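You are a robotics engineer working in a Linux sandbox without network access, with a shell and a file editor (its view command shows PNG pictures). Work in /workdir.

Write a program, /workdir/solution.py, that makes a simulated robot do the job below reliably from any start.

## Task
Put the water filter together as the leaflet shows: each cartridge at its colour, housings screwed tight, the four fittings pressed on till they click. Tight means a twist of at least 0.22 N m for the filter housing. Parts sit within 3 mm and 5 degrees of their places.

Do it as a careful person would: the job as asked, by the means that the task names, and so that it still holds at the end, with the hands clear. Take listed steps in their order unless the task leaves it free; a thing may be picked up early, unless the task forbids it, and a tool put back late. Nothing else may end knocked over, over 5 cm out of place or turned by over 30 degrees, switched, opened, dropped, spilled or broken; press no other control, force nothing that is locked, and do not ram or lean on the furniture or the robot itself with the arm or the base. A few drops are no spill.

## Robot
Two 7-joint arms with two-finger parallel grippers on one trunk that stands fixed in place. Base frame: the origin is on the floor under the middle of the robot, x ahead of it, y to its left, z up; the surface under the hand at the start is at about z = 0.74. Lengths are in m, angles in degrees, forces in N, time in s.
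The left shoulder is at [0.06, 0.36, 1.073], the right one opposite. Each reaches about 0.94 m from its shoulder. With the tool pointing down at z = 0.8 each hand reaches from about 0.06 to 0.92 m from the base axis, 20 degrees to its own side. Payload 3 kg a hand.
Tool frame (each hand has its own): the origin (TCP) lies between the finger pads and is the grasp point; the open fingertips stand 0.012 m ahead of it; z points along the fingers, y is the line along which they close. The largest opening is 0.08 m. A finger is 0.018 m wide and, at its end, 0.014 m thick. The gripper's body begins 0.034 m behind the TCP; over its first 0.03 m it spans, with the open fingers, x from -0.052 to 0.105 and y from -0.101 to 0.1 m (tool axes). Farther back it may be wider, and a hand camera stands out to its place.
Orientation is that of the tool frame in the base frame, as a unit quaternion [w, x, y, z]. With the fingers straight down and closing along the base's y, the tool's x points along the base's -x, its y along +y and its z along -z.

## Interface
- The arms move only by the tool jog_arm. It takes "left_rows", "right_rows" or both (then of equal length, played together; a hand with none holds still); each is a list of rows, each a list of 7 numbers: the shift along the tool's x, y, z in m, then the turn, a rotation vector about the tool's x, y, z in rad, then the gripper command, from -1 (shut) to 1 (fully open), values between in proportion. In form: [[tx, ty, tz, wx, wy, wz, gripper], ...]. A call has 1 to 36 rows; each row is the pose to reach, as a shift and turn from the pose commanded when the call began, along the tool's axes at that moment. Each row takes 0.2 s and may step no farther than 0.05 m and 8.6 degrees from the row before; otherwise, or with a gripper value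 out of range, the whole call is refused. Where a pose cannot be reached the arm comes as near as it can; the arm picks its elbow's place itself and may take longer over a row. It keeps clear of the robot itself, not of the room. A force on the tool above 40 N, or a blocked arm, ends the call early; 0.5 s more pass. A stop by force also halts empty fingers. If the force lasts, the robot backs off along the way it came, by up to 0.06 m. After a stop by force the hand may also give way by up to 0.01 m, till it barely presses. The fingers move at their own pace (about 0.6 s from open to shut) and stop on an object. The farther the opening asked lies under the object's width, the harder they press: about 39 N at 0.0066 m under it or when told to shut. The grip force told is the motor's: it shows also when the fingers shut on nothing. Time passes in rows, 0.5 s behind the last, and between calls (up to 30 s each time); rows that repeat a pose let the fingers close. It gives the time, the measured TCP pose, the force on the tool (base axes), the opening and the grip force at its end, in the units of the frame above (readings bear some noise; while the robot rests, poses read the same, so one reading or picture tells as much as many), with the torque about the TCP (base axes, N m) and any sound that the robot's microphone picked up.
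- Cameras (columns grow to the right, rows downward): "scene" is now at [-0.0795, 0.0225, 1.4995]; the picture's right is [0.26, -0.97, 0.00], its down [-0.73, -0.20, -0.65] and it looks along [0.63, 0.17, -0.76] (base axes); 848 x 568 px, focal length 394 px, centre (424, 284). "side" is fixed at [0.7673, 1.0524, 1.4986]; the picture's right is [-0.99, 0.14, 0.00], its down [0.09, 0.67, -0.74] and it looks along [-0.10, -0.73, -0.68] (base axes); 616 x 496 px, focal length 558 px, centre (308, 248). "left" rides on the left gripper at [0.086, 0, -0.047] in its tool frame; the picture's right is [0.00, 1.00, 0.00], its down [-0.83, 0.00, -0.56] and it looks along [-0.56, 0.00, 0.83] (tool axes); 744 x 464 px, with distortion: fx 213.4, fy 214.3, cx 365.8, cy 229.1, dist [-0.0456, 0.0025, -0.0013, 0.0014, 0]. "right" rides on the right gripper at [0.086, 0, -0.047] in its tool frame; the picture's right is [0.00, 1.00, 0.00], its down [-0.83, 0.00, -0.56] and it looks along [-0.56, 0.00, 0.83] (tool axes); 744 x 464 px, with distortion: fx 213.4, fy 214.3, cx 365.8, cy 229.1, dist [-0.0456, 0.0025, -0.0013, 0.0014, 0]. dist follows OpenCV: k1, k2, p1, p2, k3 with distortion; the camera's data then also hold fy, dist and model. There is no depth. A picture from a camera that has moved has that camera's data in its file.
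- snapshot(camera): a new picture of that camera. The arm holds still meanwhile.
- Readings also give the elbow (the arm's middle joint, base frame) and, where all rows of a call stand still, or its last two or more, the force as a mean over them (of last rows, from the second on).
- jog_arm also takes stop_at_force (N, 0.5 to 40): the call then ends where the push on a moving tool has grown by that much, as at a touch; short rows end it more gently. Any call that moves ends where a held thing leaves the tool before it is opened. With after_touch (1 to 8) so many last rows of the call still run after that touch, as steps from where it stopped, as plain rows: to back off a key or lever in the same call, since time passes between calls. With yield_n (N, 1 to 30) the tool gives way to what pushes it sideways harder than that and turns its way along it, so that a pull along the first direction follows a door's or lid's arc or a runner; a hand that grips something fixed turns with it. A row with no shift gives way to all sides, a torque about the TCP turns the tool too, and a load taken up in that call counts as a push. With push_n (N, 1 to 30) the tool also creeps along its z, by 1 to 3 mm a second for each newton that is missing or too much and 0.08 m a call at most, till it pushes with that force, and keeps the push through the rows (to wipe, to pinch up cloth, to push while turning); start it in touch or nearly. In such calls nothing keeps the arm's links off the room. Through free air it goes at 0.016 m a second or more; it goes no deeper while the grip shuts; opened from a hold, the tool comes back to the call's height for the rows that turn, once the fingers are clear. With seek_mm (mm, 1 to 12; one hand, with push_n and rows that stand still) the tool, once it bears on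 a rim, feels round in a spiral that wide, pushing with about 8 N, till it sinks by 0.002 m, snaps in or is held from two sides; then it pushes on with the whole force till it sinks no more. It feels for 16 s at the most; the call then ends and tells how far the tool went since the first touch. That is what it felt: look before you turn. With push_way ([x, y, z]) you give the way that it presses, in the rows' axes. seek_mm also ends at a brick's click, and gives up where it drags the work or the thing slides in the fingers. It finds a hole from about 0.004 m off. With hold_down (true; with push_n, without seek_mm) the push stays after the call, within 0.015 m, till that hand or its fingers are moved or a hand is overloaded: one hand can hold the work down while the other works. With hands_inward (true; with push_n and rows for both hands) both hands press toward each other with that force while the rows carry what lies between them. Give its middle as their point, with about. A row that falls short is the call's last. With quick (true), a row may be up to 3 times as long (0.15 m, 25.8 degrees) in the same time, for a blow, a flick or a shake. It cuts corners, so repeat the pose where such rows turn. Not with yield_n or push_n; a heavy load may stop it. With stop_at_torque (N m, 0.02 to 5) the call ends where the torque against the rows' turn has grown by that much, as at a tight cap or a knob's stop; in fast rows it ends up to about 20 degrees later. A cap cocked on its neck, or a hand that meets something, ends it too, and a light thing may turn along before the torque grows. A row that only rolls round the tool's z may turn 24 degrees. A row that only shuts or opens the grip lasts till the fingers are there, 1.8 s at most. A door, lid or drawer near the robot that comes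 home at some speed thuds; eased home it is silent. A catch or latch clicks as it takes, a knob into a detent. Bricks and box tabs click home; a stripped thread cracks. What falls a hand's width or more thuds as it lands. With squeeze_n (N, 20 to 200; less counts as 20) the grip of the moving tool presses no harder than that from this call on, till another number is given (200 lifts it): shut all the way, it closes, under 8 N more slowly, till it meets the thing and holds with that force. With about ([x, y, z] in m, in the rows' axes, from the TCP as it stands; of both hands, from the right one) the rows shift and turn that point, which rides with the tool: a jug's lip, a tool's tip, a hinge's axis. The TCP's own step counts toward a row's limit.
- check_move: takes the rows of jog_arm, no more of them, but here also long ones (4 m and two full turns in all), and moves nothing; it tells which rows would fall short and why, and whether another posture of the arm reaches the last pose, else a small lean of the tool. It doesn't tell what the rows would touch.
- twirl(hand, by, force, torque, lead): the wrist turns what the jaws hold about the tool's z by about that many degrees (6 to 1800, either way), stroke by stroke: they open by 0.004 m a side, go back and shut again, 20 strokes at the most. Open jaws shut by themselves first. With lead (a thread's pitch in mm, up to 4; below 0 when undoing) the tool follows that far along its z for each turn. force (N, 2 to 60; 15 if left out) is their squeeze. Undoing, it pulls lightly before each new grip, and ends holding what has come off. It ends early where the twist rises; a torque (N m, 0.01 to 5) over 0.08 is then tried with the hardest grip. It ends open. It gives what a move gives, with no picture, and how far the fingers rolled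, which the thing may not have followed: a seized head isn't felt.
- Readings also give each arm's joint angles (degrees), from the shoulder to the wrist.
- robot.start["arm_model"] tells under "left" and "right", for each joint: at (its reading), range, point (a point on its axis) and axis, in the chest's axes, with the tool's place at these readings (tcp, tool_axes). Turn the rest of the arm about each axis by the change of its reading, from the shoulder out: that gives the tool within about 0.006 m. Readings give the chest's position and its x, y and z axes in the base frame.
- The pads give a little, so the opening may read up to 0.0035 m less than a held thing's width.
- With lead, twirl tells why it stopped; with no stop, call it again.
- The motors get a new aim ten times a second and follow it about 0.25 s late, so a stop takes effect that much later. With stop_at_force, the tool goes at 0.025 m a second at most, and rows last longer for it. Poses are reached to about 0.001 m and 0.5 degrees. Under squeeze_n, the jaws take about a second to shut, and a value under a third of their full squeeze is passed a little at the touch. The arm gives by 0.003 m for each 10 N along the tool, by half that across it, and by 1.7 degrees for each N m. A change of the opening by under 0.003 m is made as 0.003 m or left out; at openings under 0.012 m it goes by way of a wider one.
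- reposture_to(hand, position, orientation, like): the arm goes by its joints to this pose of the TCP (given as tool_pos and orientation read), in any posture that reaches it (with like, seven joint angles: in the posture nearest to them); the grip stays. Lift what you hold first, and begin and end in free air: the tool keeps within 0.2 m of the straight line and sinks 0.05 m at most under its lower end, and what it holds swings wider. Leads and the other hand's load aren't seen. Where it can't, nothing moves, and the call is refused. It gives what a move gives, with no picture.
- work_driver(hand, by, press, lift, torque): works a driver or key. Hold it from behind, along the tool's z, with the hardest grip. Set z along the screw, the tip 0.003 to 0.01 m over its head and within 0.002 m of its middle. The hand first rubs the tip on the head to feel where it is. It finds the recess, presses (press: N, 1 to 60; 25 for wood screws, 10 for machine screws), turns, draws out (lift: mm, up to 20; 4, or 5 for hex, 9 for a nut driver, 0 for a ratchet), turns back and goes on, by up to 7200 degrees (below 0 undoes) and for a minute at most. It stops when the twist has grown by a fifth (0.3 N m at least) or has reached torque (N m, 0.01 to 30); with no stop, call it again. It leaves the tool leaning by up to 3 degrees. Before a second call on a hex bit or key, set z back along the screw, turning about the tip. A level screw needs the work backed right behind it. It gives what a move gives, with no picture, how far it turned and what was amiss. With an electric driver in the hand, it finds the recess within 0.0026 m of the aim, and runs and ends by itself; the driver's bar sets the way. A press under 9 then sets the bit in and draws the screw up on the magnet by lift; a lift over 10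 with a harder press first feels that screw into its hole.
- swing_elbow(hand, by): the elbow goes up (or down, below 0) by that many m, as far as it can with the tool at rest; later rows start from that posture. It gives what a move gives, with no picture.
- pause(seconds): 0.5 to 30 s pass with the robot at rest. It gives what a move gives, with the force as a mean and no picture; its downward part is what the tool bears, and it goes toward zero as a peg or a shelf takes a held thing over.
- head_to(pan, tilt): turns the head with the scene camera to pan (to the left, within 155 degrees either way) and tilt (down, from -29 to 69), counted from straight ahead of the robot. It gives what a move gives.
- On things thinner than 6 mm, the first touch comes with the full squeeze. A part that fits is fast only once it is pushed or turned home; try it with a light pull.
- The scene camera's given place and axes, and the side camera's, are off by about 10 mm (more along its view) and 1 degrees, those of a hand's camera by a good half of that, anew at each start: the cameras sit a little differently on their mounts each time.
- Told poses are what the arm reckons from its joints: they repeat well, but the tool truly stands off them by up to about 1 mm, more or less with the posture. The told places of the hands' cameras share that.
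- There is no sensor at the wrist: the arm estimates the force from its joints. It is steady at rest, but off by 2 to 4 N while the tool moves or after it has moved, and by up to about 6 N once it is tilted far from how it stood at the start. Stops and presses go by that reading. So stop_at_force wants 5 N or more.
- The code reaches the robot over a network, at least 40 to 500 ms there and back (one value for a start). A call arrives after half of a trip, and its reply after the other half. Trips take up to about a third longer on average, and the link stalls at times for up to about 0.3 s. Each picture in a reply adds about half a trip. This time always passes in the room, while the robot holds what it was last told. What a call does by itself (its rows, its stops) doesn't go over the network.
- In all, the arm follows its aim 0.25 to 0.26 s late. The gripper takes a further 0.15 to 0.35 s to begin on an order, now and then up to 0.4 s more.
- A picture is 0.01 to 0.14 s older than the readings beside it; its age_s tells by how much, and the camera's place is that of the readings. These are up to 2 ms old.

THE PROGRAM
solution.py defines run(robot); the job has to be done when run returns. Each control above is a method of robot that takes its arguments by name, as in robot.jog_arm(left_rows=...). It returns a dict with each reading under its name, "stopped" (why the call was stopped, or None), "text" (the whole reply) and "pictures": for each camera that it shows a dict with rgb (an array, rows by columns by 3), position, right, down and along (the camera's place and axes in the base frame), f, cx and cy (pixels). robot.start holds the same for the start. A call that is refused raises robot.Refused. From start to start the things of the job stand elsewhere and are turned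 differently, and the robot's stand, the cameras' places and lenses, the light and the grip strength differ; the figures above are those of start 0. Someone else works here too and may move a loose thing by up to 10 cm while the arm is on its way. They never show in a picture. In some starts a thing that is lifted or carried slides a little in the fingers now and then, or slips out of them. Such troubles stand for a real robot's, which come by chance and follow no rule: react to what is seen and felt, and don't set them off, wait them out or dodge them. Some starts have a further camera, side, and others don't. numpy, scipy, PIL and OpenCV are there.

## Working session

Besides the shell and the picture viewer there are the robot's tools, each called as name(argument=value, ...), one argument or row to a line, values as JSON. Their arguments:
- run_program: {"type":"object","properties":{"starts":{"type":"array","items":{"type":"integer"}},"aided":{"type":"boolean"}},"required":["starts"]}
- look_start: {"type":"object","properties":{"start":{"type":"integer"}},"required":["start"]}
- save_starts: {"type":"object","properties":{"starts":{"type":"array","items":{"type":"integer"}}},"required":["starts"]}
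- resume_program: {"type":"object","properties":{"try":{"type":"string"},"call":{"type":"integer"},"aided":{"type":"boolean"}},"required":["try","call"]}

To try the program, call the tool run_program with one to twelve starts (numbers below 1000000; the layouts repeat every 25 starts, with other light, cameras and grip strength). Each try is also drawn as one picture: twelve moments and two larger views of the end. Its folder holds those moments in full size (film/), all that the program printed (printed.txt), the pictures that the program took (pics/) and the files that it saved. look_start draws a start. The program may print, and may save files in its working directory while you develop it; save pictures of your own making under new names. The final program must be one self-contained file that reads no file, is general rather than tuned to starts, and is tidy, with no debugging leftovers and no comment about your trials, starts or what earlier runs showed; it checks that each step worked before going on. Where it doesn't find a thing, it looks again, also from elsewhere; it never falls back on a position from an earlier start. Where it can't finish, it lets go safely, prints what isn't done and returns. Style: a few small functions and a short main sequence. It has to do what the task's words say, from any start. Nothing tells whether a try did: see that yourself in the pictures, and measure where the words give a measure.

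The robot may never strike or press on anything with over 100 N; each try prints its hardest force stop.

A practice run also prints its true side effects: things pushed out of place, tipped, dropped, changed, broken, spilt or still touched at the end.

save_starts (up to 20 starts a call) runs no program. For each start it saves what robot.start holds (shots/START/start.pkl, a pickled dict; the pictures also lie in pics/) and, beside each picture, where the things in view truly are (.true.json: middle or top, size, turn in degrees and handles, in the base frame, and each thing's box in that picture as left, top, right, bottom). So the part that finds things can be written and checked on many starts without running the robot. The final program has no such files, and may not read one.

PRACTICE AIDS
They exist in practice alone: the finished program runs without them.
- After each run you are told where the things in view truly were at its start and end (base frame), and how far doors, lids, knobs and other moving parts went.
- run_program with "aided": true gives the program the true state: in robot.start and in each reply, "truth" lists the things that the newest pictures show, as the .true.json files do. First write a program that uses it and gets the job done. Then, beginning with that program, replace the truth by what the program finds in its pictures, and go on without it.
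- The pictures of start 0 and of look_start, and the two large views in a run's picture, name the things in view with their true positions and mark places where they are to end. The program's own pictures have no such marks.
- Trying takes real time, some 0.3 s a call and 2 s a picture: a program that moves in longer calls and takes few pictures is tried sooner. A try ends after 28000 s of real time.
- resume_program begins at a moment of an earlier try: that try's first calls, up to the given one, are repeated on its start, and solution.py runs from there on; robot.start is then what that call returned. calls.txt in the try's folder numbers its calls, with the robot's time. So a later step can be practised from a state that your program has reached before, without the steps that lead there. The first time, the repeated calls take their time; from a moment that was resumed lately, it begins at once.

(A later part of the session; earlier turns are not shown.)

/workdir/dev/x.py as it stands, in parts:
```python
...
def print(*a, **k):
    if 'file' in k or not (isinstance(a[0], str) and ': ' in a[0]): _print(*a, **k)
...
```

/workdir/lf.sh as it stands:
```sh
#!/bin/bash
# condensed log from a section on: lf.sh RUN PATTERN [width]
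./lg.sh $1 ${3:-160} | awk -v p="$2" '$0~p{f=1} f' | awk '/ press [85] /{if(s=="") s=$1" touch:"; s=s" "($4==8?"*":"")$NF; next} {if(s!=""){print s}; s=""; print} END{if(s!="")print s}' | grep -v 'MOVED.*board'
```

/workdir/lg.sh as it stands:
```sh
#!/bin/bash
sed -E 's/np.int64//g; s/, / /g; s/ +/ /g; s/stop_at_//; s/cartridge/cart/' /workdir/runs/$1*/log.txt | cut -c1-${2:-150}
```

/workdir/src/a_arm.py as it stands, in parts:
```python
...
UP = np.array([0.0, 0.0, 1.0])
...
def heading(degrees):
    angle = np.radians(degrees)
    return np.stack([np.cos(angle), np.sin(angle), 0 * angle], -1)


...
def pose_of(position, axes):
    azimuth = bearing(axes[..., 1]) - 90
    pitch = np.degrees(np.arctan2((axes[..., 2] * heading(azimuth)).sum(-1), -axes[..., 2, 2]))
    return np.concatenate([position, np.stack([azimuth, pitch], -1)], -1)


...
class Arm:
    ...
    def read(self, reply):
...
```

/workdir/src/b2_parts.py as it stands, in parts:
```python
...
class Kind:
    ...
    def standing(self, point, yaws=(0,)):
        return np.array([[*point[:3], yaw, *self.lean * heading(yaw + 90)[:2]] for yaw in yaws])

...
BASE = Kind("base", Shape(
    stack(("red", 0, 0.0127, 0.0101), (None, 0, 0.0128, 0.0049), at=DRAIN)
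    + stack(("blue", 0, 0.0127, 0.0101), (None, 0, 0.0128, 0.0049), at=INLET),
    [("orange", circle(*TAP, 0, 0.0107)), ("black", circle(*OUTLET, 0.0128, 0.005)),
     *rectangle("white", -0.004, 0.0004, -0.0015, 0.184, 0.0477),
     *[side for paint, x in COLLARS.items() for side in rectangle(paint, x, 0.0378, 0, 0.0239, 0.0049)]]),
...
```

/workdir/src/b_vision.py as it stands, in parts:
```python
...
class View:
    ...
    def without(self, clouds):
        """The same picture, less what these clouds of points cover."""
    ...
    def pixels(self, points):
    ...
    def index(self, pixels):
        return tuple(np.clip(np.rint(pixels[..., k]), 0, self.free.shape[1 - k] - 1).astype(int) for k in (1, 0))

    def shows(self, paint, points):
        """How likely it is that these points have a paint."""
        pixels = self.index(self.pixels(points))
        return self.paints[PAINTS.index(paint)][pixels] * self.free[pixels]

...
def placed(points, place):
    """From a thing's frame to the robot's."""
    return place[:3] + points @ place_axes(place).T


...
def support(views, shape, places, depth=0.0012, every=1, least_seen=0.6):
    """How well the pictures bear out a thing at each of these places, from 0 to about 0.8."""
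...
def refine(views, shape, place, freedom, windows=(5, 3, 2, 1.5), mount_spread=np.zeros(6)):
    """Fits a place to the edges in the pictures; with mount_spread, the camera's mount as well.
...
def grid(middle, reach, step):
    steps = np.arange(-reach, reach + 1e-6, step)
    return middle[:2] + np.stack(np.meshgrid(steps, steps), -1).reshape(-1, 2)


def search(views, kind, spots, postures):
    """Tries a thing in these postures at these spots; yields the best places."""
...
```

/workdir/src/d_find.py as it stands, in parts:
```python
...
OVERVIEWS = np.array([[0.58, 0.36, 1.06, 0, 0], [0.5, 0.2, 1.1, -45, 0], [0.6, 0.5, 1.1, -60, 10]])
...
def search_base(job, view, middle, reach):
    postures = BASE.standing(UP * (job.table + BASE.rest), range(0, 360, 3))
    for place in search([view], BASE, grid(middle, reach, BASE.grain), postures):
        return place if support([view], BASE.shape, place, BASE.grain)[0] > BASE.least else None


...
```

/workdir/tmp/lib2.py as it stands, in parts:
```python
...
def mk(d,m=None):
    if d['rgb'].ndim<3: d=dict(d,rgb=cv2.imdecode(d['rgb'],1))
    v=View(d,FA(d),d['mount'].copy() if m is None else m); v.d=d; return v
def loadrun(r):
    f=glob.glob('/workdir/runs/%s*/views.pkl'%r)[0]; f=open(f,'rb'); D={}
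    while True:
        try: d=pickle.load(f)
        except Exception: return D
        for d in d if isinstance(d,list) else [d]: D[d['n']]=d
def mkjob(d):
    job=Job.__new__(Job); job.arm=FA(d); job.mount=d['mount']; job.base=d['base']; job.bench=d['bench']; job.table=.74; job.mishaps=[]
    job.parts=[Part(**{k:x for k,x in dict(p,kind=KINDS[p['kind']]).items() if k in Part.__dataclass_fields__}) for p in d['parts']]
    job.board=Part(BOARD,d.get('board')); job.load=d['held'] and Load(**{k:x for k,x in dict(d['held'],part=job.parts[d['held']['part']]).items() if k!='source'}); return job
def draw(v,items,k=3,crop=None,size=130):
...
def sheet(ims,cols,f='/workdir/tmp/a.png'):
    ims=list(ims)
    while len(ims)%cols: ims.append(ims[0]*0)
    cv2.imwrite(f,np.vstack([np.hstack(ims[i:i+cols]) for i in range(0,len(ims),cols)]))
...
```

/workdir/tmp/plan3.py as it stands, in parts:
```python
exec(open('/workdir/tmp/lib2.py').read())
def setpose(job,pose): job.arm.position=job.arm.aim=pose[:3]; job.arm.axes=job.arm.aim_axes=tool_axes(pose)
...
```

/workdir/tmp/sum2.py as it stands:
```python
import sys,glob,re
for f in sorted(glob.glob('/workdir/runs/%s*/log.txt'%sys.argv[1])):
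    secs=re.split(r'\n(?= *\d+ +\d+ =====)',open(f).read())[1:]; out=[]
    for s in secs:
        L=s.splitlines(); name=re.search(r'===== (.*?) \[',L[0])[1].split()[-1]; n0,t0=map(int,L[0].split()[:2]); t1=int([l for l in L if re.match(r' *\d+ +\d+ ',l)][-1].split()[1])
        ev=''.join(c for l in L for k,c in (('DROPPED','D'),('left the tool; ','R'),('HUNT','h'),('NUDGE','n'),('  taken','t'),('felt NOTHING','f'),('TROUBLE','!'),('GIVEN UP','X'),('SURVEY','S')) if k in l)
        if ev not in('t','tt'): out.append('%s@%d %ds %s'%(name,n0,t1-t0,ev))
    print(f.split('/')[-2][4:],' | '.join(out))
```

run_program(
  starts=[87,88,89,90,91,92,93,94,95,96,97,98],
  aided=true,
)

```text
start 87: the program ran to its end; ended at 1233 s after 675 calls; force stops 3, the hardest at 48 N; side effects: none; picture: runs/051_start87/film.png
truly, at the start (base frame, m): filter base middle [0.659, 0.297, 0.765], turned -133.0 degrees; housing seal middle [0.561, 0.405, 0.758], turned -132.0 degrees; sediment cartridge middle [0.805, 0.466, 0.785], turned -133.0 degrees; housing seal middle [0.508, 0.345, 0.758], turned -132.0 degrees; carbon cartridge middle [0.888, 0.516, 0.785], turned -158.0 degrees; housing seal middle [0.456, 0.284, 0.758], turned -132.0 degrees; mineral cartridge middle [0.865, 0.441, 0.785], turned -156.0 degrees; filter housing middle [0.518, 0.075, 0.794], turned -124.0 degrees; filter housing middle [0.393, 0.161, 0.794], turned -144.0 degrees; filter housing middle [0.389, 0.051, 0.794], turned -139.0 degrees; spout middle [0.795, 0.633, 0.801], turned -132.0 degrees; tap knob middle [0.7, 0.497, 0.758], turned -132.0 degrees; inlet elbow middle [0.765, 0.579, 0.766], turned -132.0 degrees; drain stopper middle [0.733, 0.534, 0.762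], turned -132.0 degrees; feeder leaflet middle [0.651, -0.015, 0.873], turned 45.0 degrees; feeder flower middle [0.689, -0.216, 0.763], turned 45.0 degrees
truly, at the end (base frame, m): filter base middle [0.627, 0.301, 0.765], turned -135.0 degrees; housing seal middle [0.631, 0.303, 0.776], turned -138.0 degrees; sediment cartridge middle [0.693, 0.366, 0.819], turned -154.0 degrees; housing seal middle [0.569, 0.241, 0.776], turned -122.0 degrees; carbon cartridge middle [0.629, 0.303, 0.819], turned -139.0 degrees; housing seal middle [0.693, 0.366, 0.776], turned -73.0 degrees; mineral cartridge middle [0.569, 0.241, 0.819], turned 143.0 degrees; filter housing middle [0.63, 0.304, 0.832], turned 9.0 degrees; filter housing middle [0.568, 0.241, 0.832], turned 47.0 degrees; filter housing middle [0.692, 0.366, 0.832], turned 41.0 degrees; spout middle [0.52, 0.185, 0.828], turned -135.0 degrees; tap knob middle [0.499, 0.205, 0.784], turned -134.0 degrees; inlet elbow middle [0.753, 0.405, 0.792], turned -134.0 degrees; drain stopper middle [0.724, 0.433, 0.788], turned 118.0 degrees; seal board middle [0.509, 0.345, 0.749], turned -131.0 degrees; fittings board middle [0.753, 0.557, 0.751], turned -132.0 degrees
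fitted 13

start 88: the program ran to its end; ended at 1493 s after 771 calls; force stops 4, the hardest at 53 N; side effects: none; picture: runs/051_start88/film.png
truly, at the start (base frame, m): filter base middle [0.687, 0.29, 0.765], turned -139.0 degrees; housing seal middle [0.574, 0.379, 0.758], turned -144.0 degrees; sediment cartridge middle [0.886, 0.482, 0.785], turned -144.0 degrees; housing seal middle [0.51, 0.332, 0.758], turned -144.0 degrees; carbon cartridge middle [0.935, 0.605, 0.785], turned -118.0 degrees; housing seal middle [0.446, 0.284, 0.758], turned -144.0 degrees; mineral cartridge middle [0.844, 0.555, 0.785], turned -138.0 degrees; filter housing middle [0.538, 0.102, 0.794], turned -131.0 degrees; filter housing middle [0.38, 0.217, 0.794], turned -122.0 degrees; filter housing middle [0.333, 0.079, 0.794], turned -105.0 degrees; spout middle [0.768, 0.653, 0.801], turned -135.0 degrees; tap knob middle [0.665, 0.523, 0.758], turned -135.0 degrees; inlet elbow middle [0.735, 0.601, 0.766], turned -135.0 degrees; drain stopper middle [0.7, 0.558, 0.762], turned -135.0 degrees; feeder leaflet middle [0.651, -0.015, 0.873], turned 45.0 degrees; seal board middle [0.51, 0.331, 0.749], turned -143.0 degrees
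truly, at the end (base frame, m): filter base middle [0.663, 0.296, 0.765], turned -139.0 degrees; housing seal middle [0.732, 0.357, 0.776], turned -144.0 degrees; sediment cartridge middle [0.732, 0.357, 0.819], turned 165.0 degrees; housing seal middle [0.601, 0.24, 0.776], turned 177.0 degrees; carbon cartridge middle [0.667, 0.299, 0.819], turned 122.0 degrees; housing seal middle [0.667, 0.299, 0.776], turned -92.0 degrees; mineral cartridge middle [0.6, 0.24, 0.819], turned -178.0 degrees; filter housing middle [0.6, 0.24, 0.832], turned 175.0 degrees; filter housing middle [0.732, 0.357, 0.832], turned 96.0 degrees; filter housing middle [0.666, 0.299, 0.832], turned 70.0 degrees; spout middle [0.548, 0.188, 0.828], turned -139.0 degrees; tap knob middle [0.528, 0.209, 0.784], turned 123.0 degrees; inlet elbow middle [0.795, 0.391, 0.792], turned -139.0 degrees; drain stopper middle [0.768, 0.421, 0.788], turned 125.0 degrees; seal board middle [0.511, 0.331, 0.749], turned -143.0 degrees; fittings board middle [0.722, 0.58, 0.751], turned -135.0 degrees
fitted 13

start 89: the program ran to its end; ended at 1008 s after 522 calls; force stops 3, the hardest at 54 N; side effects: none; picture: runs/051_start89/film.png
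truly, at the start (base frame, m): filter base middle [0.683, 0.292, 0.765], turned -137.0 degrees; housing seal middle [0.608, 0.384, 0.758], turned -152.0 degrees; sediment cartridge middle [0.82, 0.483, 0.785], turned -128.0 degrees; housing seal middle [0.537, 0.346, 0.758], turned -152.0 degrees; carbon cartridge middle [0.927, 0.619, 0.785], turned -145.0 degrees; housing seal middle [0.467, 0.308, 0.758], turned -152.0 degrees; mineral cartridge middle [0.951, 0.495, 0.785], turned -137.0 degrees; filter housing middle [0.49, 0.023, 0.794], turned -136.0 degrees; filter housing middle [0.386, 0.175, 0.794], turned -117.0 degrees; filter housing middle [0.375, 0.062, 0.794], turned -123.0 degrees; spout middle [0.825, 0.671, 0.801], turned -136.0 degrees; tap knob middle [0.719, 0.544, 0.758], turned -136.0 degrees; inlet elbow middle [0.791, 0.62, 0.766], turned -136.0 degrees; drain stopper middle [0.755, 0.578, 0.762], turned -136.0 degrees; seal board middle [0.537, 0.346, 0.749], turned -152.0 degrees; feeder leaflet middle [0.651, -0.015, 0.873], turned 45.0 degrees
truly, at the end (base frame, m): filter base middle [0.658, 0.294, 0.765], turned -138.0 degrees; housing seal middle [0.662, 0.296, 0.776], turned -163.0 degrees; sediment cartridge middle [0.727, 0.356, 0.819], turned -139.0 degrees; housing seal middle [0.727, 0.356, 0.776], turned 176.0 degrees; carbon cartridge middle [0.661, 0.297, 0.819], turned 113.0 degrees; housing seal middle [0.597, 0.237, 0.776], turned 178.0 degrees; mineral cartridge middle [0.597, 0.237, 0.819], turned 152.0 degrees; filter housing middle [0.661, 0.297, 0.832], turned 98.0 degrees; filter housing middle [0.596, 0.237, 0.832], turned 66.0 degrees; filter housing middle [0.726, 0.356, 0.832], turned 70.0 degrees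; spout middle [0.545, 0.183, 0.828], turned -137.0 degrees; tap knob middle [0.525, 0.205, 0.784], turned 143.0 degrees; inlet elbow middle [0.789, 0.391, 0.792], turned -138.0 degrees; drain stopper middle [0.761, 0.421, 0.788], turned 115.0 degrees; seal board middle [0.538, 0.346, 0.749], turned -152.0 degrees; fittings board middle [0.776, 0.6, 0.751], turned -136.0 degrees
fitted 13

start 90: the program ran to its end; ended at 30 s after 13 calls; force stops 0; side effects: none; picture: runs/051_start90/film.png
truly, at the start (base frame, m): filter base middle [0.683, 0.261, 0.765], turned -136.0 degrees; housing seal middle [0.626, 0.396, 0.758], turned -126.0 degrees; sediment cartridge middle [0.79, 0.485, 0.785], turned -164.0 degrees; housing seal middle [0.578, 0.332, 0.758], turned -126.0 degrees; carbon cartridge middle [0.917, 0.519, 0.785], turned -108.0 degrees; housing seal middle [0.531, 0.267, 0.758], turned -126.0 degrees; mineral cartridge middle [0.845, 0.558, 0.785], turned -124.0 degrees; filter housing middle [0.507, 0.057, 0.794], turned -137.0 degrees; filter housing middle [0.424, 0.231, 0.794], turned -154.0 degrees; filter housing middle [0.363, 0.068, 0.794], turned -163.0 degrees; spout middle [0.789, 0.635, 0.801], turned -140.0 degrees; tap knob middle [0.675, 0.514, 0.758], turned -140.0 degrees; inlet elbow middle [0.752, 0.586, 0.766], turned -140.0 degrees; drain stopper middle [0.713, 0.546, 0.762], turned -140.0 degrees; feeder leaflet middle [0.651, -0.015, 0.873], turned 45.0 degrees; seal board middle [0.579, 0.332, 0.749], turned -126.0 degrees
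truly, at the end (base frame, m): filter base middle [0.683, 0.261, 0.765], turned -136.0 degrees; housing seal middle [0.626, 0.396, 0.758], turned -126.0 degrees; sediment cartridge middle [0.79, 0.485, 0.785], turned -164.0 degrees; housing seal middle [0.578, 0.332, 0.758], turned -126.0 degrees; carbon cartridge middle [0.917, 0.519, 0.785], turned -108.0 degrees; housing seal middle [0.531, 0.267, 0.758], turned -126.0 degrees; mineral cartridge middle [0.845, 0.558, 0.785], turned -124.0 degrees; filter housing middle [0.507, 0.057, 0.794], turned -137.0 degrees; filter housing middle [0.424, 0.231, 0.794], turned -154.0 degrees; filter housing middle [0.363, 0.068, 0.794], turned -163.0 degrees; spout middle [0.789, 0.635, 0.801], turned -140.0 degrees; tap knob middle [0.675, 0.514, 0.758], turned -140.0 degrees; inlet elbow middle [0.752, 0.586, 0.766], turned -140.0 degrees; drain stopper middle [0.713, 0.546, 0.762], turned -140.0 degrees; seal board middle [0.579, 0.332, 0.749], turned -126.0 degrees; fittings board middle [0.736, 0.566, 0.751], turned -140.0 degrees
fitted 0

start 91: the program ran to its end; ended at 1750 s after 768 calls; force stops 4, the hardest at 54 N; side effects: none; picture: runs/051_start91/film.png
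truly, at the start (base frame, m): filter base middle [0.677, 0.278, 0.765], turned -135.0 degrees; housing seal middle [0.635, 0.422, 0.758], turned -127.0 degrees; sediment cartridge middle [0.851, 0.435, 0.785], turned -157.0 degrees; housing seal middle [0.586, 0.358, 0.758], turned -127.0 degrees; carbon cartridge middle [0.947, 0.557, 0.785], turned -117.0 degrees; housing seal middle [0.538, 0.294, 0.758], turned -127.0 degrees; mineral cartridge middle [0.877, 0.527, 0.785], turned -111.0 degrees; filter housing middle [0.494, 0.094, 0.794], turned -114.0 degrees; filter housing middle [0.422, 0.221, 0.794], turned -147.0 degrees; filter housing middle [0.365, 0.14, 0.794], turned -123.0 degrees; spout middle [0.813, 0.688, 0.801], turned -121.0 degrees; tap knob middle [0.744, 0.537, 0.758], turned -121.0 degrees; inlet elbow middle [0.793, 0.63, 0.766], turned -121.0 degrees; drain stopper middle [0.77, 0.58, 0.762], turned -121.0 degrees; feeder leaflet middle [0.651, -0.015, 0.873], turned 45.0 degrees; seal board middle [0.587, 0.358, 0.749], turned -127.0 degrees
truly, at the end (base frame, m): filter base middle [0.649, 0.283, 0.765], turned -136.0 degrees; housing seal middle [0.653, 0.286, 0.776], turned -135.0 degrees; sediment cartridge middle [0.717, 0.347, 0.819], turned 133.0 degrees; housing seal middle [0.716, 0.347, 0.776], turned -78.0 degrees; carbon cartridge middle [0.653, 0.286, 0.819], turned 143.0 degrees; housing seal middle [0.589, 0.225, 0.776], turned -173.0 degrees; mineral cartridge middle [0.59, 0.225, 0.819], turned 179.0 degrees; filter housing middle [0.652, 0.286, 0.832], turned 39.0 degrees; filter housing middle [0.589, 0.225, 0.832], turned 46.0 degrees; filter housing middle [0.715, 0.347, 0.832], turned 82.0 degrees; spout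 middle [0.572, 0.441, 0.752], turned -108.0 degrees; tap knob middle [0.519, 0.191, 0.784], turned 151.0 degrees; inlet elbow middle [0.777, 0.384, 0.792], turned -136.0 degrees; drain stopper middle [0.749, 0.413, 0.788], turned 127.0 degrees; seal board middle [0.522, 0.384, 0.749], turned -114.0 degrees; water filter leaflet middle [0.961, 0.298, 0.873], turned -135.0 degrees
spout took too long
fitted 12

start 92: the simulator could not run this start; take another

start 93: the program ran to its end; ended at 1681 s after 899 calls; force stops 7, the hardest at 67 N; side effects: wf housing2 on the floor; hb cover on the floor; hb basin was pushed out of place; hb cover was pushed out of place; hb board a was pushed out of place; feeder leaflet was pushed out of place; picture: runs/051_start93/film.png
truly, at the start (base frame, m): filter base middle [0.658, 0.267, 0.765], turned -139.0 degrees; housing seal middle [0.635, 0.415, 0.758], turned -133.0 degrees; sediment cartridge middle [0.805, 0.457, 0.785], turned -154.0 degrees; housing seal middle [0.582, 0.356, 0.758], turned -133.0 degrees; carbon cartridge middle [0.893, 0.573, 0.785], turned -143.0 degrees; housing seal middle [0.528, 0.297, 0.758], turned -133.0 degrees; mineral cartridge middle [0.935, 0.48, 0.785], turned -136.0 degrees; filter housing middle [0.498, 0.079, 0.794], turned -134.0 degrees; filter housing middle [0.393, 0.151, 0.794], turned -102.0 degrees; filter housing middle [0.398, -0.001, 0.794], turned -139.0 degrees; spout middle [0.808, 0.675, 0.801], turned -124.0 degrees; tap knob middle [0.732, 0.527, 0.758], turned -124.0 degrees; inlet elbow middle [0.786, 0.617, 0.766], turned -124.0 degrees; drain stopper middle [0.76, 0.568, 0.762], turned -124.0 degrees; feeder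 leaflet middle [0.651, -0.015, 0.873], turned 45.0 degrees; seal board middle [0.582, 0.356, 0.749], turned -132.0 degrees
truly, at the end (base frame, m): filter base middle [0.772, 0.11, 0.765], turned -83.0 degrees; housing seal middle [0.773, 0.114, 0.776], turned -85.0 degrees; sediment cartridge middle [0.762, 0.202, 0.819], turned -108.0 degrees; housing seal middle [0.762, 0.202, 0.776], turned -61.0 degrees; carbon cartridge middle [0.772, 0.114, 0.819], turned -118.0 degrees; housing seal middle [0.783, 0.027, 0.776], turned -64.0 degrees; mineral cartridge middle [0.782, 0.027, 0.819], turned 170.0 degrees; filter housing middle [0.762, 0.201, 0.832], turned 52.0 degrees; filter housing middle [0.782, 0.026, 0.832], turned 142.0 degrees; filter housing middle [-0.014, -1.014, 0.028], turned 147.0 degrees; spout middle [0.857, -0.002, 0.771], turned -38.0 degrees; tap knob middle [0.767, -0.05, 0.784], turned 116.0 degrees; inlet elbow middle [0.77, 0.273, 0.792], turned -84.0 degrees; drain stopper middle [0.729, 0.268, 0.788], turned 176.0 degrees; seal board middle [0.583, 0.356, 0.749], turned -132.0 degrees; fittings board middle [0.777, 0.594, 0.751], turned -124.0 degrees
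housing the housing could not be fitted
spout took too long
fitted 11

start 94: the program ran to its end; ended at 1865 s after 990 calls; force stops 3, the hardest at 51 N; side effects: none; picture: runs/051_start94/film.png
truly, at the start (base frame, m): filter base middle [0.647, 0.274, 0.765], turned -136.0 degrees; housing seal middle [0.661, 0.434, 0.758], turned -137.0 degrees; sediment cartridge middle [0.857, 0.389, 0.785], turned -146.0 degrees; housing seal middle [0.603, 0.378, 0.758], turned -137.0 degrees; carbon cartridge middle [0.875, 0.529, 0.785], turned -128.0 degrees; housing seal middle [0.545, 0.323, 0.758], turned -137.0 degrees; mineral cartridge middle [0.933, 0.473, 0.785], turned -115.0 degrees; filter housing middle [0.493, 0.076, 0.794], turned -138.0 degrees; filter housing middle [0.394, 0.166, 0.794], turned -98.0 degrees; filter housing middle [0.346, 0.062, 0.794], turned -135.0 degrees; spout middle [0.823, 0.651, 0.801], turned -132.0 degrees; tap knob middle [0.727, 0.515, 0.758], turned -132.0 degrees; inlet elbow middle [0.793, 0.597, 0.766], turned -132.0 degrees; drain stopper middle [0.761, 0.552, 0.762], turned -132.0 degrees; feeder leaflet middle [0.651, -0.015, 0.873], turned 45.0 degrees; feeder flower middle [0.795, -0.11, 0.763], turned 45.0 degrees
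truly, at the end (base frame, m): filter base middle [0.623, 0.277, 0.765], turned -137.0 degrees; housing seal middle [0.626, 0.28, 0.776], turned -145.0 degrees; sediment cartridge middle [0.691, 0.34, 0.819], turned 173.0 degrees; housing seal middle [0.691, 0.34, 0.776], turned -155.0 degrees; carbon cartridge middle [0.626, 0.28, 0.819], turned -139.0 degrees; housing seal middle [0.562, 0.22, 0.776], turned 176.0 degrees; mineral cartridge middle [0.562, 0.22, 0.819], turned 143.0 degrees; filter housing middle [0.626, 0.28, 0.833], turned 102.0 degrees; filter housing middle [0.561, 0.22, 0.832], turned 100.0 degrees; filter housing middle [0.69, 0.34, 0.832], turned 67.0 degrees; spout middle [0.584, 0.468, 0.749], turned -45.0 degrees; tap knob middle [0.491, 0.187, 0.784], turned 78.0 degrees; inlet elbow middle [0.753, 0.376, 0.792], turned -137.0 degrees; drain stopper middle [0.725, 0.405, 0.788], turned 106.0 degrees; seal board middle [0.607, 0.381, 0.749], turned -136.0 degrees; fittings board middle [0.779, 0.574, 0.751], turned -132.0 degrees
spout took too long
fitted 12

start 95: the program ran to its end; ended at 1991 s after 990 calls; force stops 7, the hardest at 91 N; side effects: hb cover on the floor; hb cover was pushed out of place; feeder leaflet was pushed out of place; hb basin was pushed out of place; hb board a was pushed out of place; picture: runs/051_start95/film.png
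truly, at the start (base frame, m): filter base middle [0.656, 0.265, 0.765], turned -139.0 degrees; housing seal middle [0.628, 0.412, 0.758], turned -133.0 degrees; sediment cartridge middle [0.816, 0.472, 0.785], turned -133.0 degrees; housing seal middle [0.574, 0.352, 0.758], turned -133.0 degrees; carbon cartridge middle [0.883, 0.453, 0.785], turned -170.0 degrees; housing seal middle [0.52, 0.293, 0.758], turned -133.0 degrees; mineral cartridge middle [0.861, 0.532, 0.785], turned -95.0 degrees; filter housing middle [0.499, 0.085, 0.794], turned -148.0 degrees; filter housing middle [0.399, 0.181, 0.794], turned -145.0 degrees; filter housing middle [0.367, 0.066, 0.794], turned -107.0 degrees; spout middle [0.816, 0.643, 0.801], turned -132.0 degrees; tap knob middle [0.72, 0.507, 0.758], turned -132.0 degrees; inlet elbow middle [0.786, 0.589, 0.766], turned -132.0 degrees; drain stopper middle [0.753, 0.545, 0.762], turned -132.0 degrees; feeder leaflet middle [0.651, -0.015, 0.873], turned 45.0 degrees
truly, at the end (base frame, m): filter base middle [0.723, 0.123, 0.765], turned -92.0 degrees; housing seal middle [0.724, 0.128, 0.776], turned -93.0 degrees; sediment cartridge middle [0.727, 0.216, 0.819], turned -145.0 degrees; housing seal middle [0.727, 0.216, 0.776], turned -66.0 degrees; carbon cartridge middle [0.724, 0.128, 0.819], turned 158.0 degrees; housing seal middle [0.722, 0.04, 0.776], turned -75.0 degrees; mineral cartridge middle [0.722, 0.04, 0.819], turned -78.0 degrees; filter housing middle [0.726, 0.215, 0.832], turned 22.0 degrees; filter housing middle [0.721, 0.039, 0.832], turned 85.0 degrees; filter housing middle [0.724, 0.127, 0.832], turned 107.0 degrees; spout middle [0.821, -0.076, 0.752], turned -51.0 degrees; tap knob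 middle [0.649, 0.01, 0.75], turned 127.0 degrees; inlet elbow middle [0.745, 0.285, 0.792], turned -92.0 degrees; drain stopper middle [0.704, 0.286, 0.788], turned 166.0 degrees; seal board middle [0.575, 0.353, 0.749], turned -132.0 degrees; fittings board middle [0.772, 0.566, 0.751], turned -132.0 degrees
knob the knob could not be fitted
spout took too long
fitted 11

start 96: the program ran to its end; ended at 1542 s after 877 calls; force stops 6, the hardest at 54 N; side effects: none; picture: runs/051_start96/film.png
truly, at the start (base frame, m): filter base middle [0.683, 0.268, 0.765], turned -140.0 degrees; housing seal middle [0.58, 0.387, 0.758], turned -141.0 degrees; sediment cartridge middle [0.836, 0.501, 0.785], turned -119.0 degrees; housing seal middle [0.518, 0.337, 0.758], turned -141.0 degrees; carbon cartridge middle [0.894, 0.555, 0.785], turned -140.0 degrees; housing seal middle [0.456, 0.286, 0.758], turned -141.0 degrees; mineral cartridge middle [0.946, 0.518, 0.785], turned -115.0 degrees; filter housing middle [0.512, 0.09, 0.794], turned -167.0 degrees; filter housing middle [0.379, 0.19, 0.794], turned -123.0 degrees; filter housing middle [0.435, 0.047, 0.794], turned -141.0 degrees; spout middle [0.817, 0.615, 0.801], turned -144.0 degrees; tap knob middle [0.695, 0.503, 0.758], turned -144.0 degrees; inlet elbow middle [0.777, 0.569, 0.766], turned -144.0 degrees; drain stopper middle [0.735, 0.533, 0.762], turned -144.0 degrees; feeder leaflet middle [0.651, -0.015, 0.873], turned 45.0 degrees; feeder flower middle [0.795, -0.11, 0.763], turned 45.0 degrees
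truly, at the end (base frame, m): filter base middle [0.661, 0.266, 0.765], turned -143.0 degrees; housing seal middle [0.665, 0.269, 0.776], turned -155.0 degrees; sediment cartridge middle [0.736, 0.321, 0.819], turned 148.0 degrees; housing seal middle [0.594, 0.216, 0.776], turned 173.0 degrees; carbon cartridge middle [0.665, 0.269, 0.819], turned -174.0 degrees; housing seal middle [0.735, 0.322, 0.776], turned -117.0 degrees; mineral cartridge middle [0.594, 0.216, 0.819], turned 131.0 degrees; filter housing middle [0.735, 0.321, 0.832], turned 31.0 degrees; filter housing middle [0.594, 0.216, 0.832], turned 61.0 degrees; filter housing middle [0.664, 0.269, 0.832], turned 3.0 degrees; spout middle [0.537, 0.168, 0.828], turned -143.0 degrees; tap knob middle [0.52, 0.191, 0.784], turned 105.0 degrees; inlet elbow middle [0.801, 0.35, 0.792], turned -145.0 degrees; drain stopper middle [0.776, 0.383, 0.788], turned 116.0 degrees; seal board middle [0.52, 0.338, 0.749], turned -140.0 degrees; fittings board middle [0.76, 0.551, 0.751], turned -144.0 degrees
fitted 13

start 97: the program ran to its end; ended at 1469 s after 782 calls; force stops 4, the hardest at 50 N; side effects: none; picture: runs/051_start97/film.png
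truly, at the start (base frame, m): filter base middle [0.677, 0.284, 0.765], turned -143.0 degrees; housing seal middle [0.641, 0.448, 0.758], turned -131.0 degrees; sediment cartridge middle [0.804, 0.504, 0.785], turned -137.0 degrees; housing seal middle [0.59, 0.387, 0.758], turned -131.0 degrees; carbon cartridge middle [0.903, 0.588, 0.785], turned -144.0 degrees; housing seal middle [0.538, 0.326, 0.758], turned -131.0 degrees; mineral cartridge middle [0.898, 0.416, 0.785], turned -139.0 degrees; filter housing middle [0.522, 0.091, 0.794], turned -134.0 degrees; filter housing middle [0.381, 0.229, 0.794], turned -140.0 degrees; filter housing middle [0.37, 0.055, 0.794], turned -152.0 degrees; spout middle [0.811, 0.681, 0.801], turned -126.0 degrees; tap knob middle [0.729, 0.536, 0.758], turned -126.0 degrees; inlet elbow middle [0.786, 0.625, 0.766], turned -126.0 degrees; drain stopper middle [0.758, 0.577, 0.762], turned -126.0 degrees; feeder leaflet middle [0.651, -0.015, 0.873], turned 45.0 degrees; seal board middle [0.59, 0.387, 0.749], turned -130.0 degrees
truly, at the end (base frame, m): filter base middle [0.654, 0.288, 0.765], turned -142.0 degrees; housing seal middle [0.658, 0.291, 0.776], turned -148.0 degrees; sediment cartridge middle [0.728, 0.345, 0.819], turned -167.0 degrees; housing seal middle [0.728, 0.344, 0.776], turned -98.0 degrees; carbon cartridge middle [0.658, 0.291, 0.819], turned -144.0 degrees; housing seal middle [0.589, 0.237, 0.776], turned -119.0 degrees; mineral cartridge middle [0.589, 0.237, 0.819], turned -178.0 degrees; filter housing middle [0.727, 0.344, 0.832], turned 49.0 degrees; filter housing middle [0.588, 0.237, 0.832], turned 49.0 degrees; filter housing middle [0.658, 0.291, 0.832], turned 2.0 degrees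; spout middle [0.626, 0.414, 0.752], turned -115.0 degrees; tap knob middle [0.515, 0.211, 0.784], turned 153.0 degrees; inlet elbow middle [0.793, 0.374, 0.792], turned -144.0 degrees; drain stopper middle [0.768, 0.406, 0.788], turned 123.0 degrees; seal board middle [0.596, 0.375, 0.749], turned -139.0 degrees; fittings board middle [0.776, 0.602, 0.751], turned -127.0 degrees
spout took too long
fitted 12

start 98: the program ran to its end; ended at 967 s after 543 calls; force stops 4, the hardest at 52 N; side effects: none; picture: runs/051_start98/film.png
truly, at the start (base frame, m): filter base middle [0.697, 0.283, 0.765], turned -138.0 degrees; housing seal middle [0.626, 0.401, 0.758], turned -145.0 degrees; sediment cartridge middle [0.811, 0.513, 0.785], turned -154.0 degrees; housing seal middle [0.561, 0.354, 0.758], turned -145.0 degrees; carbon cartridge middle [0.871, 0.651, 0.785], turned -98.0 degrees; housing seal middle [0.496, 0.307, 0.758], turned -145.0 degrees; mineral cartridge middle [0.891, 0.432, 0.785], turned -128.0 degrees; filter housing middle [0.533, 0.108, 0.794], turned -132.0 degrees; filter housing middle [0.398, 0.175, 0.794], turned -115.0 degrees; filter housing middle [0.413, 0.044, 0.794], turned -97.0 degrees; spout middle [0.77, 0.641, 0.801], turned -136.0 degrees; tap knob middle [0.664, 0.513, 0.758], turned -136.0 degrees; inlet elbow middle [0.736, 0.59, 0.766], turned -136.0 degrees; drain stopper middle [0.7, 0.548, 0.762], turned -136.0 degrees; feeder leaflet middle [0.651, -0.015, 0.873], turned 45.0 degrees; seal board middle [0.561, 0.354, 0.749], turned -144.0 degrees
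truly, at the end (base frame, m): filter base middle [0.672, 0.286, 0.765], turned -138.0 degrees; housing seal middle [0.675, 0.288, 0.776], turned -152.0 degrees; sediment cartridge middle [0.741, 0.347, 0.819], turned -174.0 degrees; housing seal middle [0.74, 0.347, 0.776], turned -154.0 degrees; carbon cartridge middle [0.675, 0.288, 0.819], turned 122.0 degrees; housing seal middle [0.61, 0.229, 0.776], turned 178.0 degrees; mineral cartridge middle [0.61, 0.229, 0.819], turned 172.0 degrees; filter housing middle [0.74, 0.347, 0.832], turned 21.0 degrees; filter housing middle [0.609, 0.229, 0.832], turned 69.0 degrees; filter housing middle [0.674, 0.288, 0.832], turned 66.0 degrees; spout middle [0.558, 0.176, 0.828], turned -138.0 degrees; tap knob middle [0.538, 0.198, 0.784], turned 143.0 degrees; inlet elbow middle [0.803, 0.382, 0.792], turned -137.0 degrees; drain stopper middle [0.776, 0.412, 0.788], turned 25.0 degrees; seal board middle [0.562, 0.353, 0.749], turned -144.0 degrees; fittings board middle [0.72, 0.568, 0.751], turned -137.0 degrees
fitted 13
```

```bash
cd /workdir && python tmp/sum2.py 051; tail -22 runs/051_start90/log.txt | cut -c1-170; ./lg.sh 051_start93 170 | awk '/===== housing/{f=1} f' | grep -v "base ok\|stroke\|sight housing ok\|load ok" | awk '/MOVED filter base/{c++} {print} c>=1{n++} n>14{exit}' | tail -42
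```

```text
start87 knob@520 211s tD!hht!hht
start88 housing@198 444s StD!hhththt | knob@650 181s tD!htht
start89 
start90 
start91 knob@513 136s tD!ht | spout@585 561s tD!hnhnhnhnhnhX!
start93 housing@194 259s tD!ht!!!!! | housing@414 184s tD!h!h!h!X | spout@641 571s tD!hn!hhthtX!
start94 housing@267 146s St | stopper@421 86s tD!ht | elbow@477 369s Shtt!ht!hht | knob@672 106s tD!ht | spout@739 564s tD!hhhnhnhX!
start95 housing@187 228s t!!!!! | knob@533 433s tD!h!h!h!X | spout@765 562s tD!h!hhthhnhX!
start96 knob@579 176s tD!htht | spout@680 409s tD!hthtt
start97 housing@261 166s tR!ht | spout@548 561s tD!hnhnhnhnhhX!
start98 
   2    5 FIND BASE
 194 326 ===== housing [-0.088 0 0.004 0] [69.0 69.0 10.0]
 194 326 plan [0.0 0.0 0.0 0.0 0.079 0.054 0.0 0.0] pick [-80.0 0.0] False 0s
 204 340 taken 0.0549 0.0549 dz -0.0
 207 345 DROPPED at [0.451 0.222 0.862]
 207 345 TROUBLE <run_path>.Trouble: emulated: left the tool
 212 351 MOVED filter housing [0.397 0.165 0.794] -105.0 0 from [0.393 0.151 0.794]
 212 351 HUNT housing
 225 370 found [0.3970 0.1650 0.7387 0 0 0] 1s
 225 370 plan [0.0 0.0 0.0 0.0 0.079 0.054 0.0 0.0] pick [-80.0 0.0] False 0s
 235 386 taken 0.0549 0.0549 dz 0.4
 246 408 press 8 left 9.5
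 249 411 UNTWIST [-110.1 -30.3 125.4 124.7 37.0 42.8 -69.6]
 252 418 now [-15.0 -27.9 1.8 139.4 0.9 68.4 -13.6] [0.451 0.45 1.12 0.229 0.0]
 254 423 !! {} the force on the tool passed its limit a [] [0.594 0.209 0.894] [-3.6 2.0 3.9] 0.0675
 254 423 TROUBLE <run_path>.Trouble: stopped in row 2 (left hand): the force on the too
 259 430 MOVED filter base [0.678 0.246 0.765] -129.0 0 from [0.658 0.267 0.765]
 259 430 MOVED housing seal [0.681 0.249 0.776] -131.0 0 from [0.662 0.269 0.776]
 259 430 MOVED sediment cart [0.737 0.317 0.819] -154.0 0 from [0.729 0.328 0.819]
 259 430 MOVED housing seal [0.737 0.317 0.777] -107.0 1 from [0.728 0.327 0.779]
 259 430 MOVED carbon cart [0.681 0.249 0.819] -164.0 0 from [0.661 0.27 0.819]
 259 430 MOVED housing seal [0.626 0.18 0.776] -110.0 0 from [0.595 0.211 0.776]
 259 430 MOVED mineral cart [0.625 0.181 0.819] 124.0 0 from [0.595 0.213 0.819]
 259 430 MOVED filter housing [0.625 0.18 0.843] -73.0 0 from [0.593 0.213 0.934]
 259 430 FIND BASE
 262 434 base SHIFTED [0.6796 0.2491 0.774 50.8455] [0.34] err [-0.9 0.0 0.0] yaw -0.2 tilt 0
 265 440 !! {} the force on the tool passed its limit a [] [0.625 0.182 0.893] [-5.4 4.3 5.5] 0.0672
 265 440 TROUBLE <run_path>.Trouble: stopped in row 2 (left hand): the force on the too
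 270 448 MOVED filter base [0.69 0.191 0.765] -118.0 0 from [0.678 0.246 0.765]
 270 448 MOVED housing seal [0.693 0.195 0.776] -119.0 0 from [0.681 0.249 0.776]
 270 448 MOVED sediment cart [0.734 0.273 0.819] -143.0 0 from [0.737 0.317 0.819]
```

```bash
cd /workdir && ./lf.sh 051_start95 "===== knob" 170 | grep -v "MOVED \(housing\|.*cart\|filter h\)" | head -40
```

```text
 533 987 ===== knob [-0.162 0.0238 0 0] [44.0 49.0 8.0]
 533 987 plan [0.0 0.0 0.0 0.0 0.018 0.024 0.0 0.0] pick [-40.0 0.0] False 1s
 537 993 MOVED inlet elbow [0.745 0.285 0.792] -92.0 0 from [0.745 0.285 0.82]
 537 993 sight knob ok [0.7187 0.5079 0.7485 0 0 0] [0.61] err [-0.3 0.9 -0.0] tilt 0
 539 995 sight knob ok [0.7190 0.5079 0.7485 0 0 0] [0.64] err [0.0 0.9 -0.0] tilt 0
 544 1004 taken 0.0241 0.0241 dz -0.3
 546 1013 !! {} ['heard: thud'] [0.644 -0.034 0.866] [-0.6 0.6 1.9] 0.0361
 547 1015 DROPPED at [0.644 -0.034 0.866]
 547 1015 TROUBLE <run_path>.Trouble: emulated: left the tool
 552 1024 MOVED tap knob [0.649 0.01 0.75] 127.0 0 from [0.72 0.507 0.758]
 552 1024 base ok [0.7231 0.1274 0.774 88.5663] [0.52] err [-0.0 0.4 0.0] yaw 0.6 tilt 0
 552 1024 HUNT knob
 565 1046 sight knob NO [0.6103 0.0364 0.7815 120 -65 -38] [0.0 0.4 0.0] err [-43.3 34.3 33.9] tilt 0
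 574 1064 MOVED feeder leaflet [0.797 -0.196 0.873] 40.0 0 from [0.794 -0.181 0.873]
 574 1064 MOVED feeder flower [0.808 -0.355 0.763] 41.0 0 from [0.853 -0.293 0.763]
 575 1065 !! {} the force on the tool passed its limit a [] [0.656 -0.143 0.97] [-1.8 0.8 0.6] 0.0339
 575 1065 TROUBLE <run_path>.Trouble: stopped in row 2 (left hand): the force on the too
 580 1072 base ok [0.7232 0.1275 0.774 88.5996] [0.52] err [0.1 0.5 0.0] yaw 0.6 tilt 0
 580 1072 HUNT knob
 593 1094 sight knob NO [0.6393 0.0740 0.8060 208 42 -79] [0.0 0.0 0.2] err [-18.1 59.5 56.0] tilt 0
 615 1136 sight knob NO [0.6245 0.0488 0.7815 120 -65 -38] [0.5 0.01 0.01] err [-29.1 46.7 33.9] tilt 0
 625 1154 sight knob NO [0.6245 0.0636 0.7815 216 44 -61] [0.4 -0.02 0.01] err [-32.0 48.2 33.9] tilt 0
 641 1185 sight knob NO [0.6422 0.0719 0.8055 152 -35 -66] [0.0 0.0 0.24] err [-14.9 66.2 57.9] tilt 0
 647 1198 MOVED feeder flower [0.866 -0.307 0.763] 41.0 0 from [0.853 -0.293 0.763]
 657 1216 TROUBLE <run_path>.NotFound: it is not in sight
 662 1226 base ok [0.7231 0.1276 0.774 88.6038] [0.49] err [-0.0 0.6 0.0] yaw 0.6 tilt 0
 662 1226 HUNT knob
 675 1249 sight knob NO [0.6150 0.0733 0.8101 352 15 104] [0.0 0.0 0.24] err [-25.0 62.0 57.7] tilt 0
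 685 1267 sight knob NO [0.6188 0.0775 0.8055 0 0 75] [0.0 0.0 0.18] err [-21.0 67.5 57.9] tilt 0
 708 1311 sight knob NO [0.6068 0.0389 0.7875 96 -75 -8] [0.04 0.01 0.27] err [-43.1 38.0 39.9] tilt 0
 718 1330 sight knob NO [0.6235 0.0516 0.7815 128 -59 -46] [0.4 0.04 -0.01] err [-31.2 48.8 33.9] tilt 0
 734 1360 sight knob NO [0.6380 0.0862 0.8101 248 97 -39] [0.0 0.0 0.2] err [-14.4 67.7 57.7] tilt 0
 744 1379 sight knob NO [0.6391 0.0824 0.8101 232 83 -65] [0.0 0.0 0.23] err [-15.5 65.2 57.7] tilt 0
 747 1386 MOVED feeder leaflet [0.798 -0.2 0.873] 41.0 0 from [0.797 -0.196 0.873]
 760 1410 TROUBLE <run_path>.NotFound: it is not in sight
 765 1420 base ok [0.723 0.1276 0.774 88.6376] [0.48] err [-0.1 0.6 0.0] yaw 0.6 tilt 0
 765 1420 GIVEN UP the knob could not be fitted
 765 1420 ===== spout [-0.162 -0.022 0 90] [40.0 35.0 30.0]
 765 1420 plan [180.0 0.0 0.014 0.0 0.098 0.01 0.0 0.0] pick [-42.0 5.0] False swing 0 0s
 768 1427 sight board ok [0.7711 0.5649 0.7480 48 0 0] [0.93] 
```

```bash
cd /workdir && cat runs/051_start90/calls.txt | tr '\n' ';'; cat > tmp/t3.py <<'E'
exec(open('/workdir/tmp/lib2.py').read())
D=loadrun('051_start90'); ims=[]
for n,d in D.items():
    v=mk(d); t=[t for t in d['truth'] if t['name']=='filter base'][0]; p=np.array([*(t['centre'][:2]+.004*heading(t['yaw']+180)[:2]),.774,t['yaw']+180,0,0])
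    job=mkjob(d); v=v.without(v.fingers); q=refine([v],BASE.shape,p,[.01,.01,0,3,0,0],(10,6,3,2))
    print(n,support([v],BASE.shape,q,BASE.grain),q,[(pt,v.shows(pt,placed(np.array([x]),q)).round(2),v.rgb[v.index(v.pixels(placed(np.array(x),q)))]) for pt,x in BASE.marks])
    for g in itertools.islice(search([v],BASE,grid(pose_of(*d['tool']),.45,BASE.grain),BASE.standing(UP*.774,range(0,360,3))),3): print('  ',g,support([v],BASE.shape,g,BASE.grain))
    ims.append(draw(v,[(BASE.shape,q)],1))
sheet(ims,2)
E
python tmp/t3.py
```

```text
1 1.5 s jog_arm;2 5.2 s jog_arm;3 8.9 s jog_arm;4 10.1 s jog_arm;5 10.5 s snapshot;6 15.2 s jog_arm;7 16.5 s jog_arm;8 16.8 s snapshot;9 22.0 s jog_arm;10 23.2 s jog_arm;11 23.6 s snapshot;12 28.5 s jog_arm;13 29.7 s jog_arm;5 [0.2736] [ 0.6873  0.257   0.774  43.658   0.      0.    ] [('green', array([0.76], dtype=float32), array([49., 87., 41.], dtype=float32)), ('yellow', array([0.44], dtype=float32), array([192., 143.,  52.], dtype=float32)), ('black', array([0.97], dtype=float32), array([38., 30., 23.], dtype=float32))]
   [ 0.6884  0.2581  0.774  45.      0.      0.    ] [0.2692]
8 [0.305] [ 0.6835  0.2565  0.774  43.5954  0.      0.    ] [('green', array([0.69], dtype=float32), array([44., 78., 37.], dtype=float32)), ('yellow', array([0.68], dtype=float32), array([186., 140.,  47.], dtype=float32)), ('black', array([0.9], dtype=float32), array([35., 26., 20.], dtype=float32))]
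   [ 0.6827  0.2546  0.774  42.      0.      0.    ] [0.3147]
   [ 0.6947  0.2666  0.774  45.      0.      0.    ] [0.1129]
   [ 0.7157  0.2186  0.774  42.      0.      0.    ] [0.0729]
11 [0.0758] [ 0.6811  0.2573  0.774  43.817   0.      0.    ] [('green', array([0.12], dtype=float32), array([ 89., 102.,  61.], dtype=float32)), ('yellow', array([0.16], dtype=float32), array([205., 157.,  73.], dtype=float32)), ('black', array([0.2], dtype=float32), array([88., 71., 58.], dtype=float32))]
```

View /workdir/tmp/a.png

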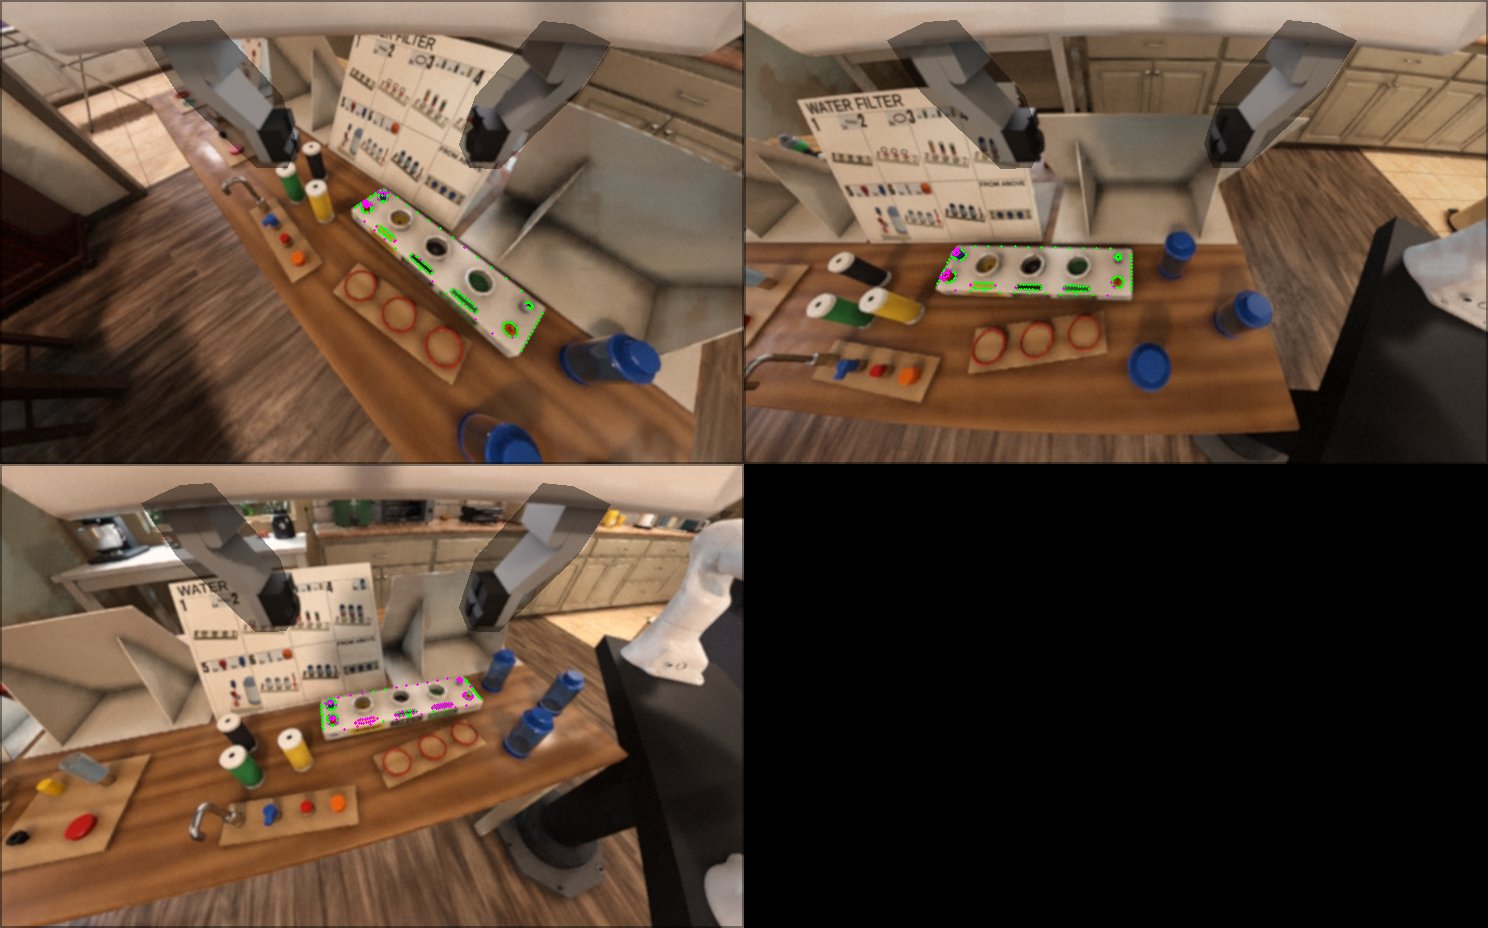

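```bash
cd /workdir && cat > tmp/t3.py <<'E'
exec(open('/workdir/tmp/lib2.py').read())
D=loadrun('051_start90')
for (n,d),pose in zip(D.items(),OVERVIEWS):
    v=mk(d); job=mkjob(d); v=v.without(v.fingers)
    print(n,search_base(job,v,pose,.45),pose_of(*d['tool']))
    for g in itertools.islice(search([v],BASE,grid(pose,.45,BASE.grain),BASE.standing(UP*.774,range(0,360,3))),3): print('  ',g,support([v],BASE.shape,g,BASE.grain))
E
python tmp/t3.py; for d in runs/0[345]*/; do grep -h calibrated $d/log.txt 2>/dev/null | sed -E 's/.*tilt 0 //' ; done | tr -d '[],' | awk '{m=$1; for(i=2;i<=NF;i++) if($i<m)m=$i; print m}' | sort -n | head -12 | tr '\n' ' '; cat runs/051_start90/printed.txt
```

```text
5 None [0.5804 0.3601 1.06   0.3438 0.    ]
   [ 0.682  0.252  0.774 45.     0.     0.   ] [0.1116]
   [ 0.718  0.225  0.774 45.     0.     0.   ] [0.0751]
8 None [  0.4997   0.2006   1.0999 -45.0282  -0.1058]
   [ 0.716  0.221  0.774 42.     0.     0.   ] [0.0786]
11 None [  0.5999   0.5      1.0996 -59.8528  10.3187]
0.3 0.32 0.33 0.34 0.34 0.35 0.38 0.38 0.39 0.39 0.4 0.4 fitted 0
```

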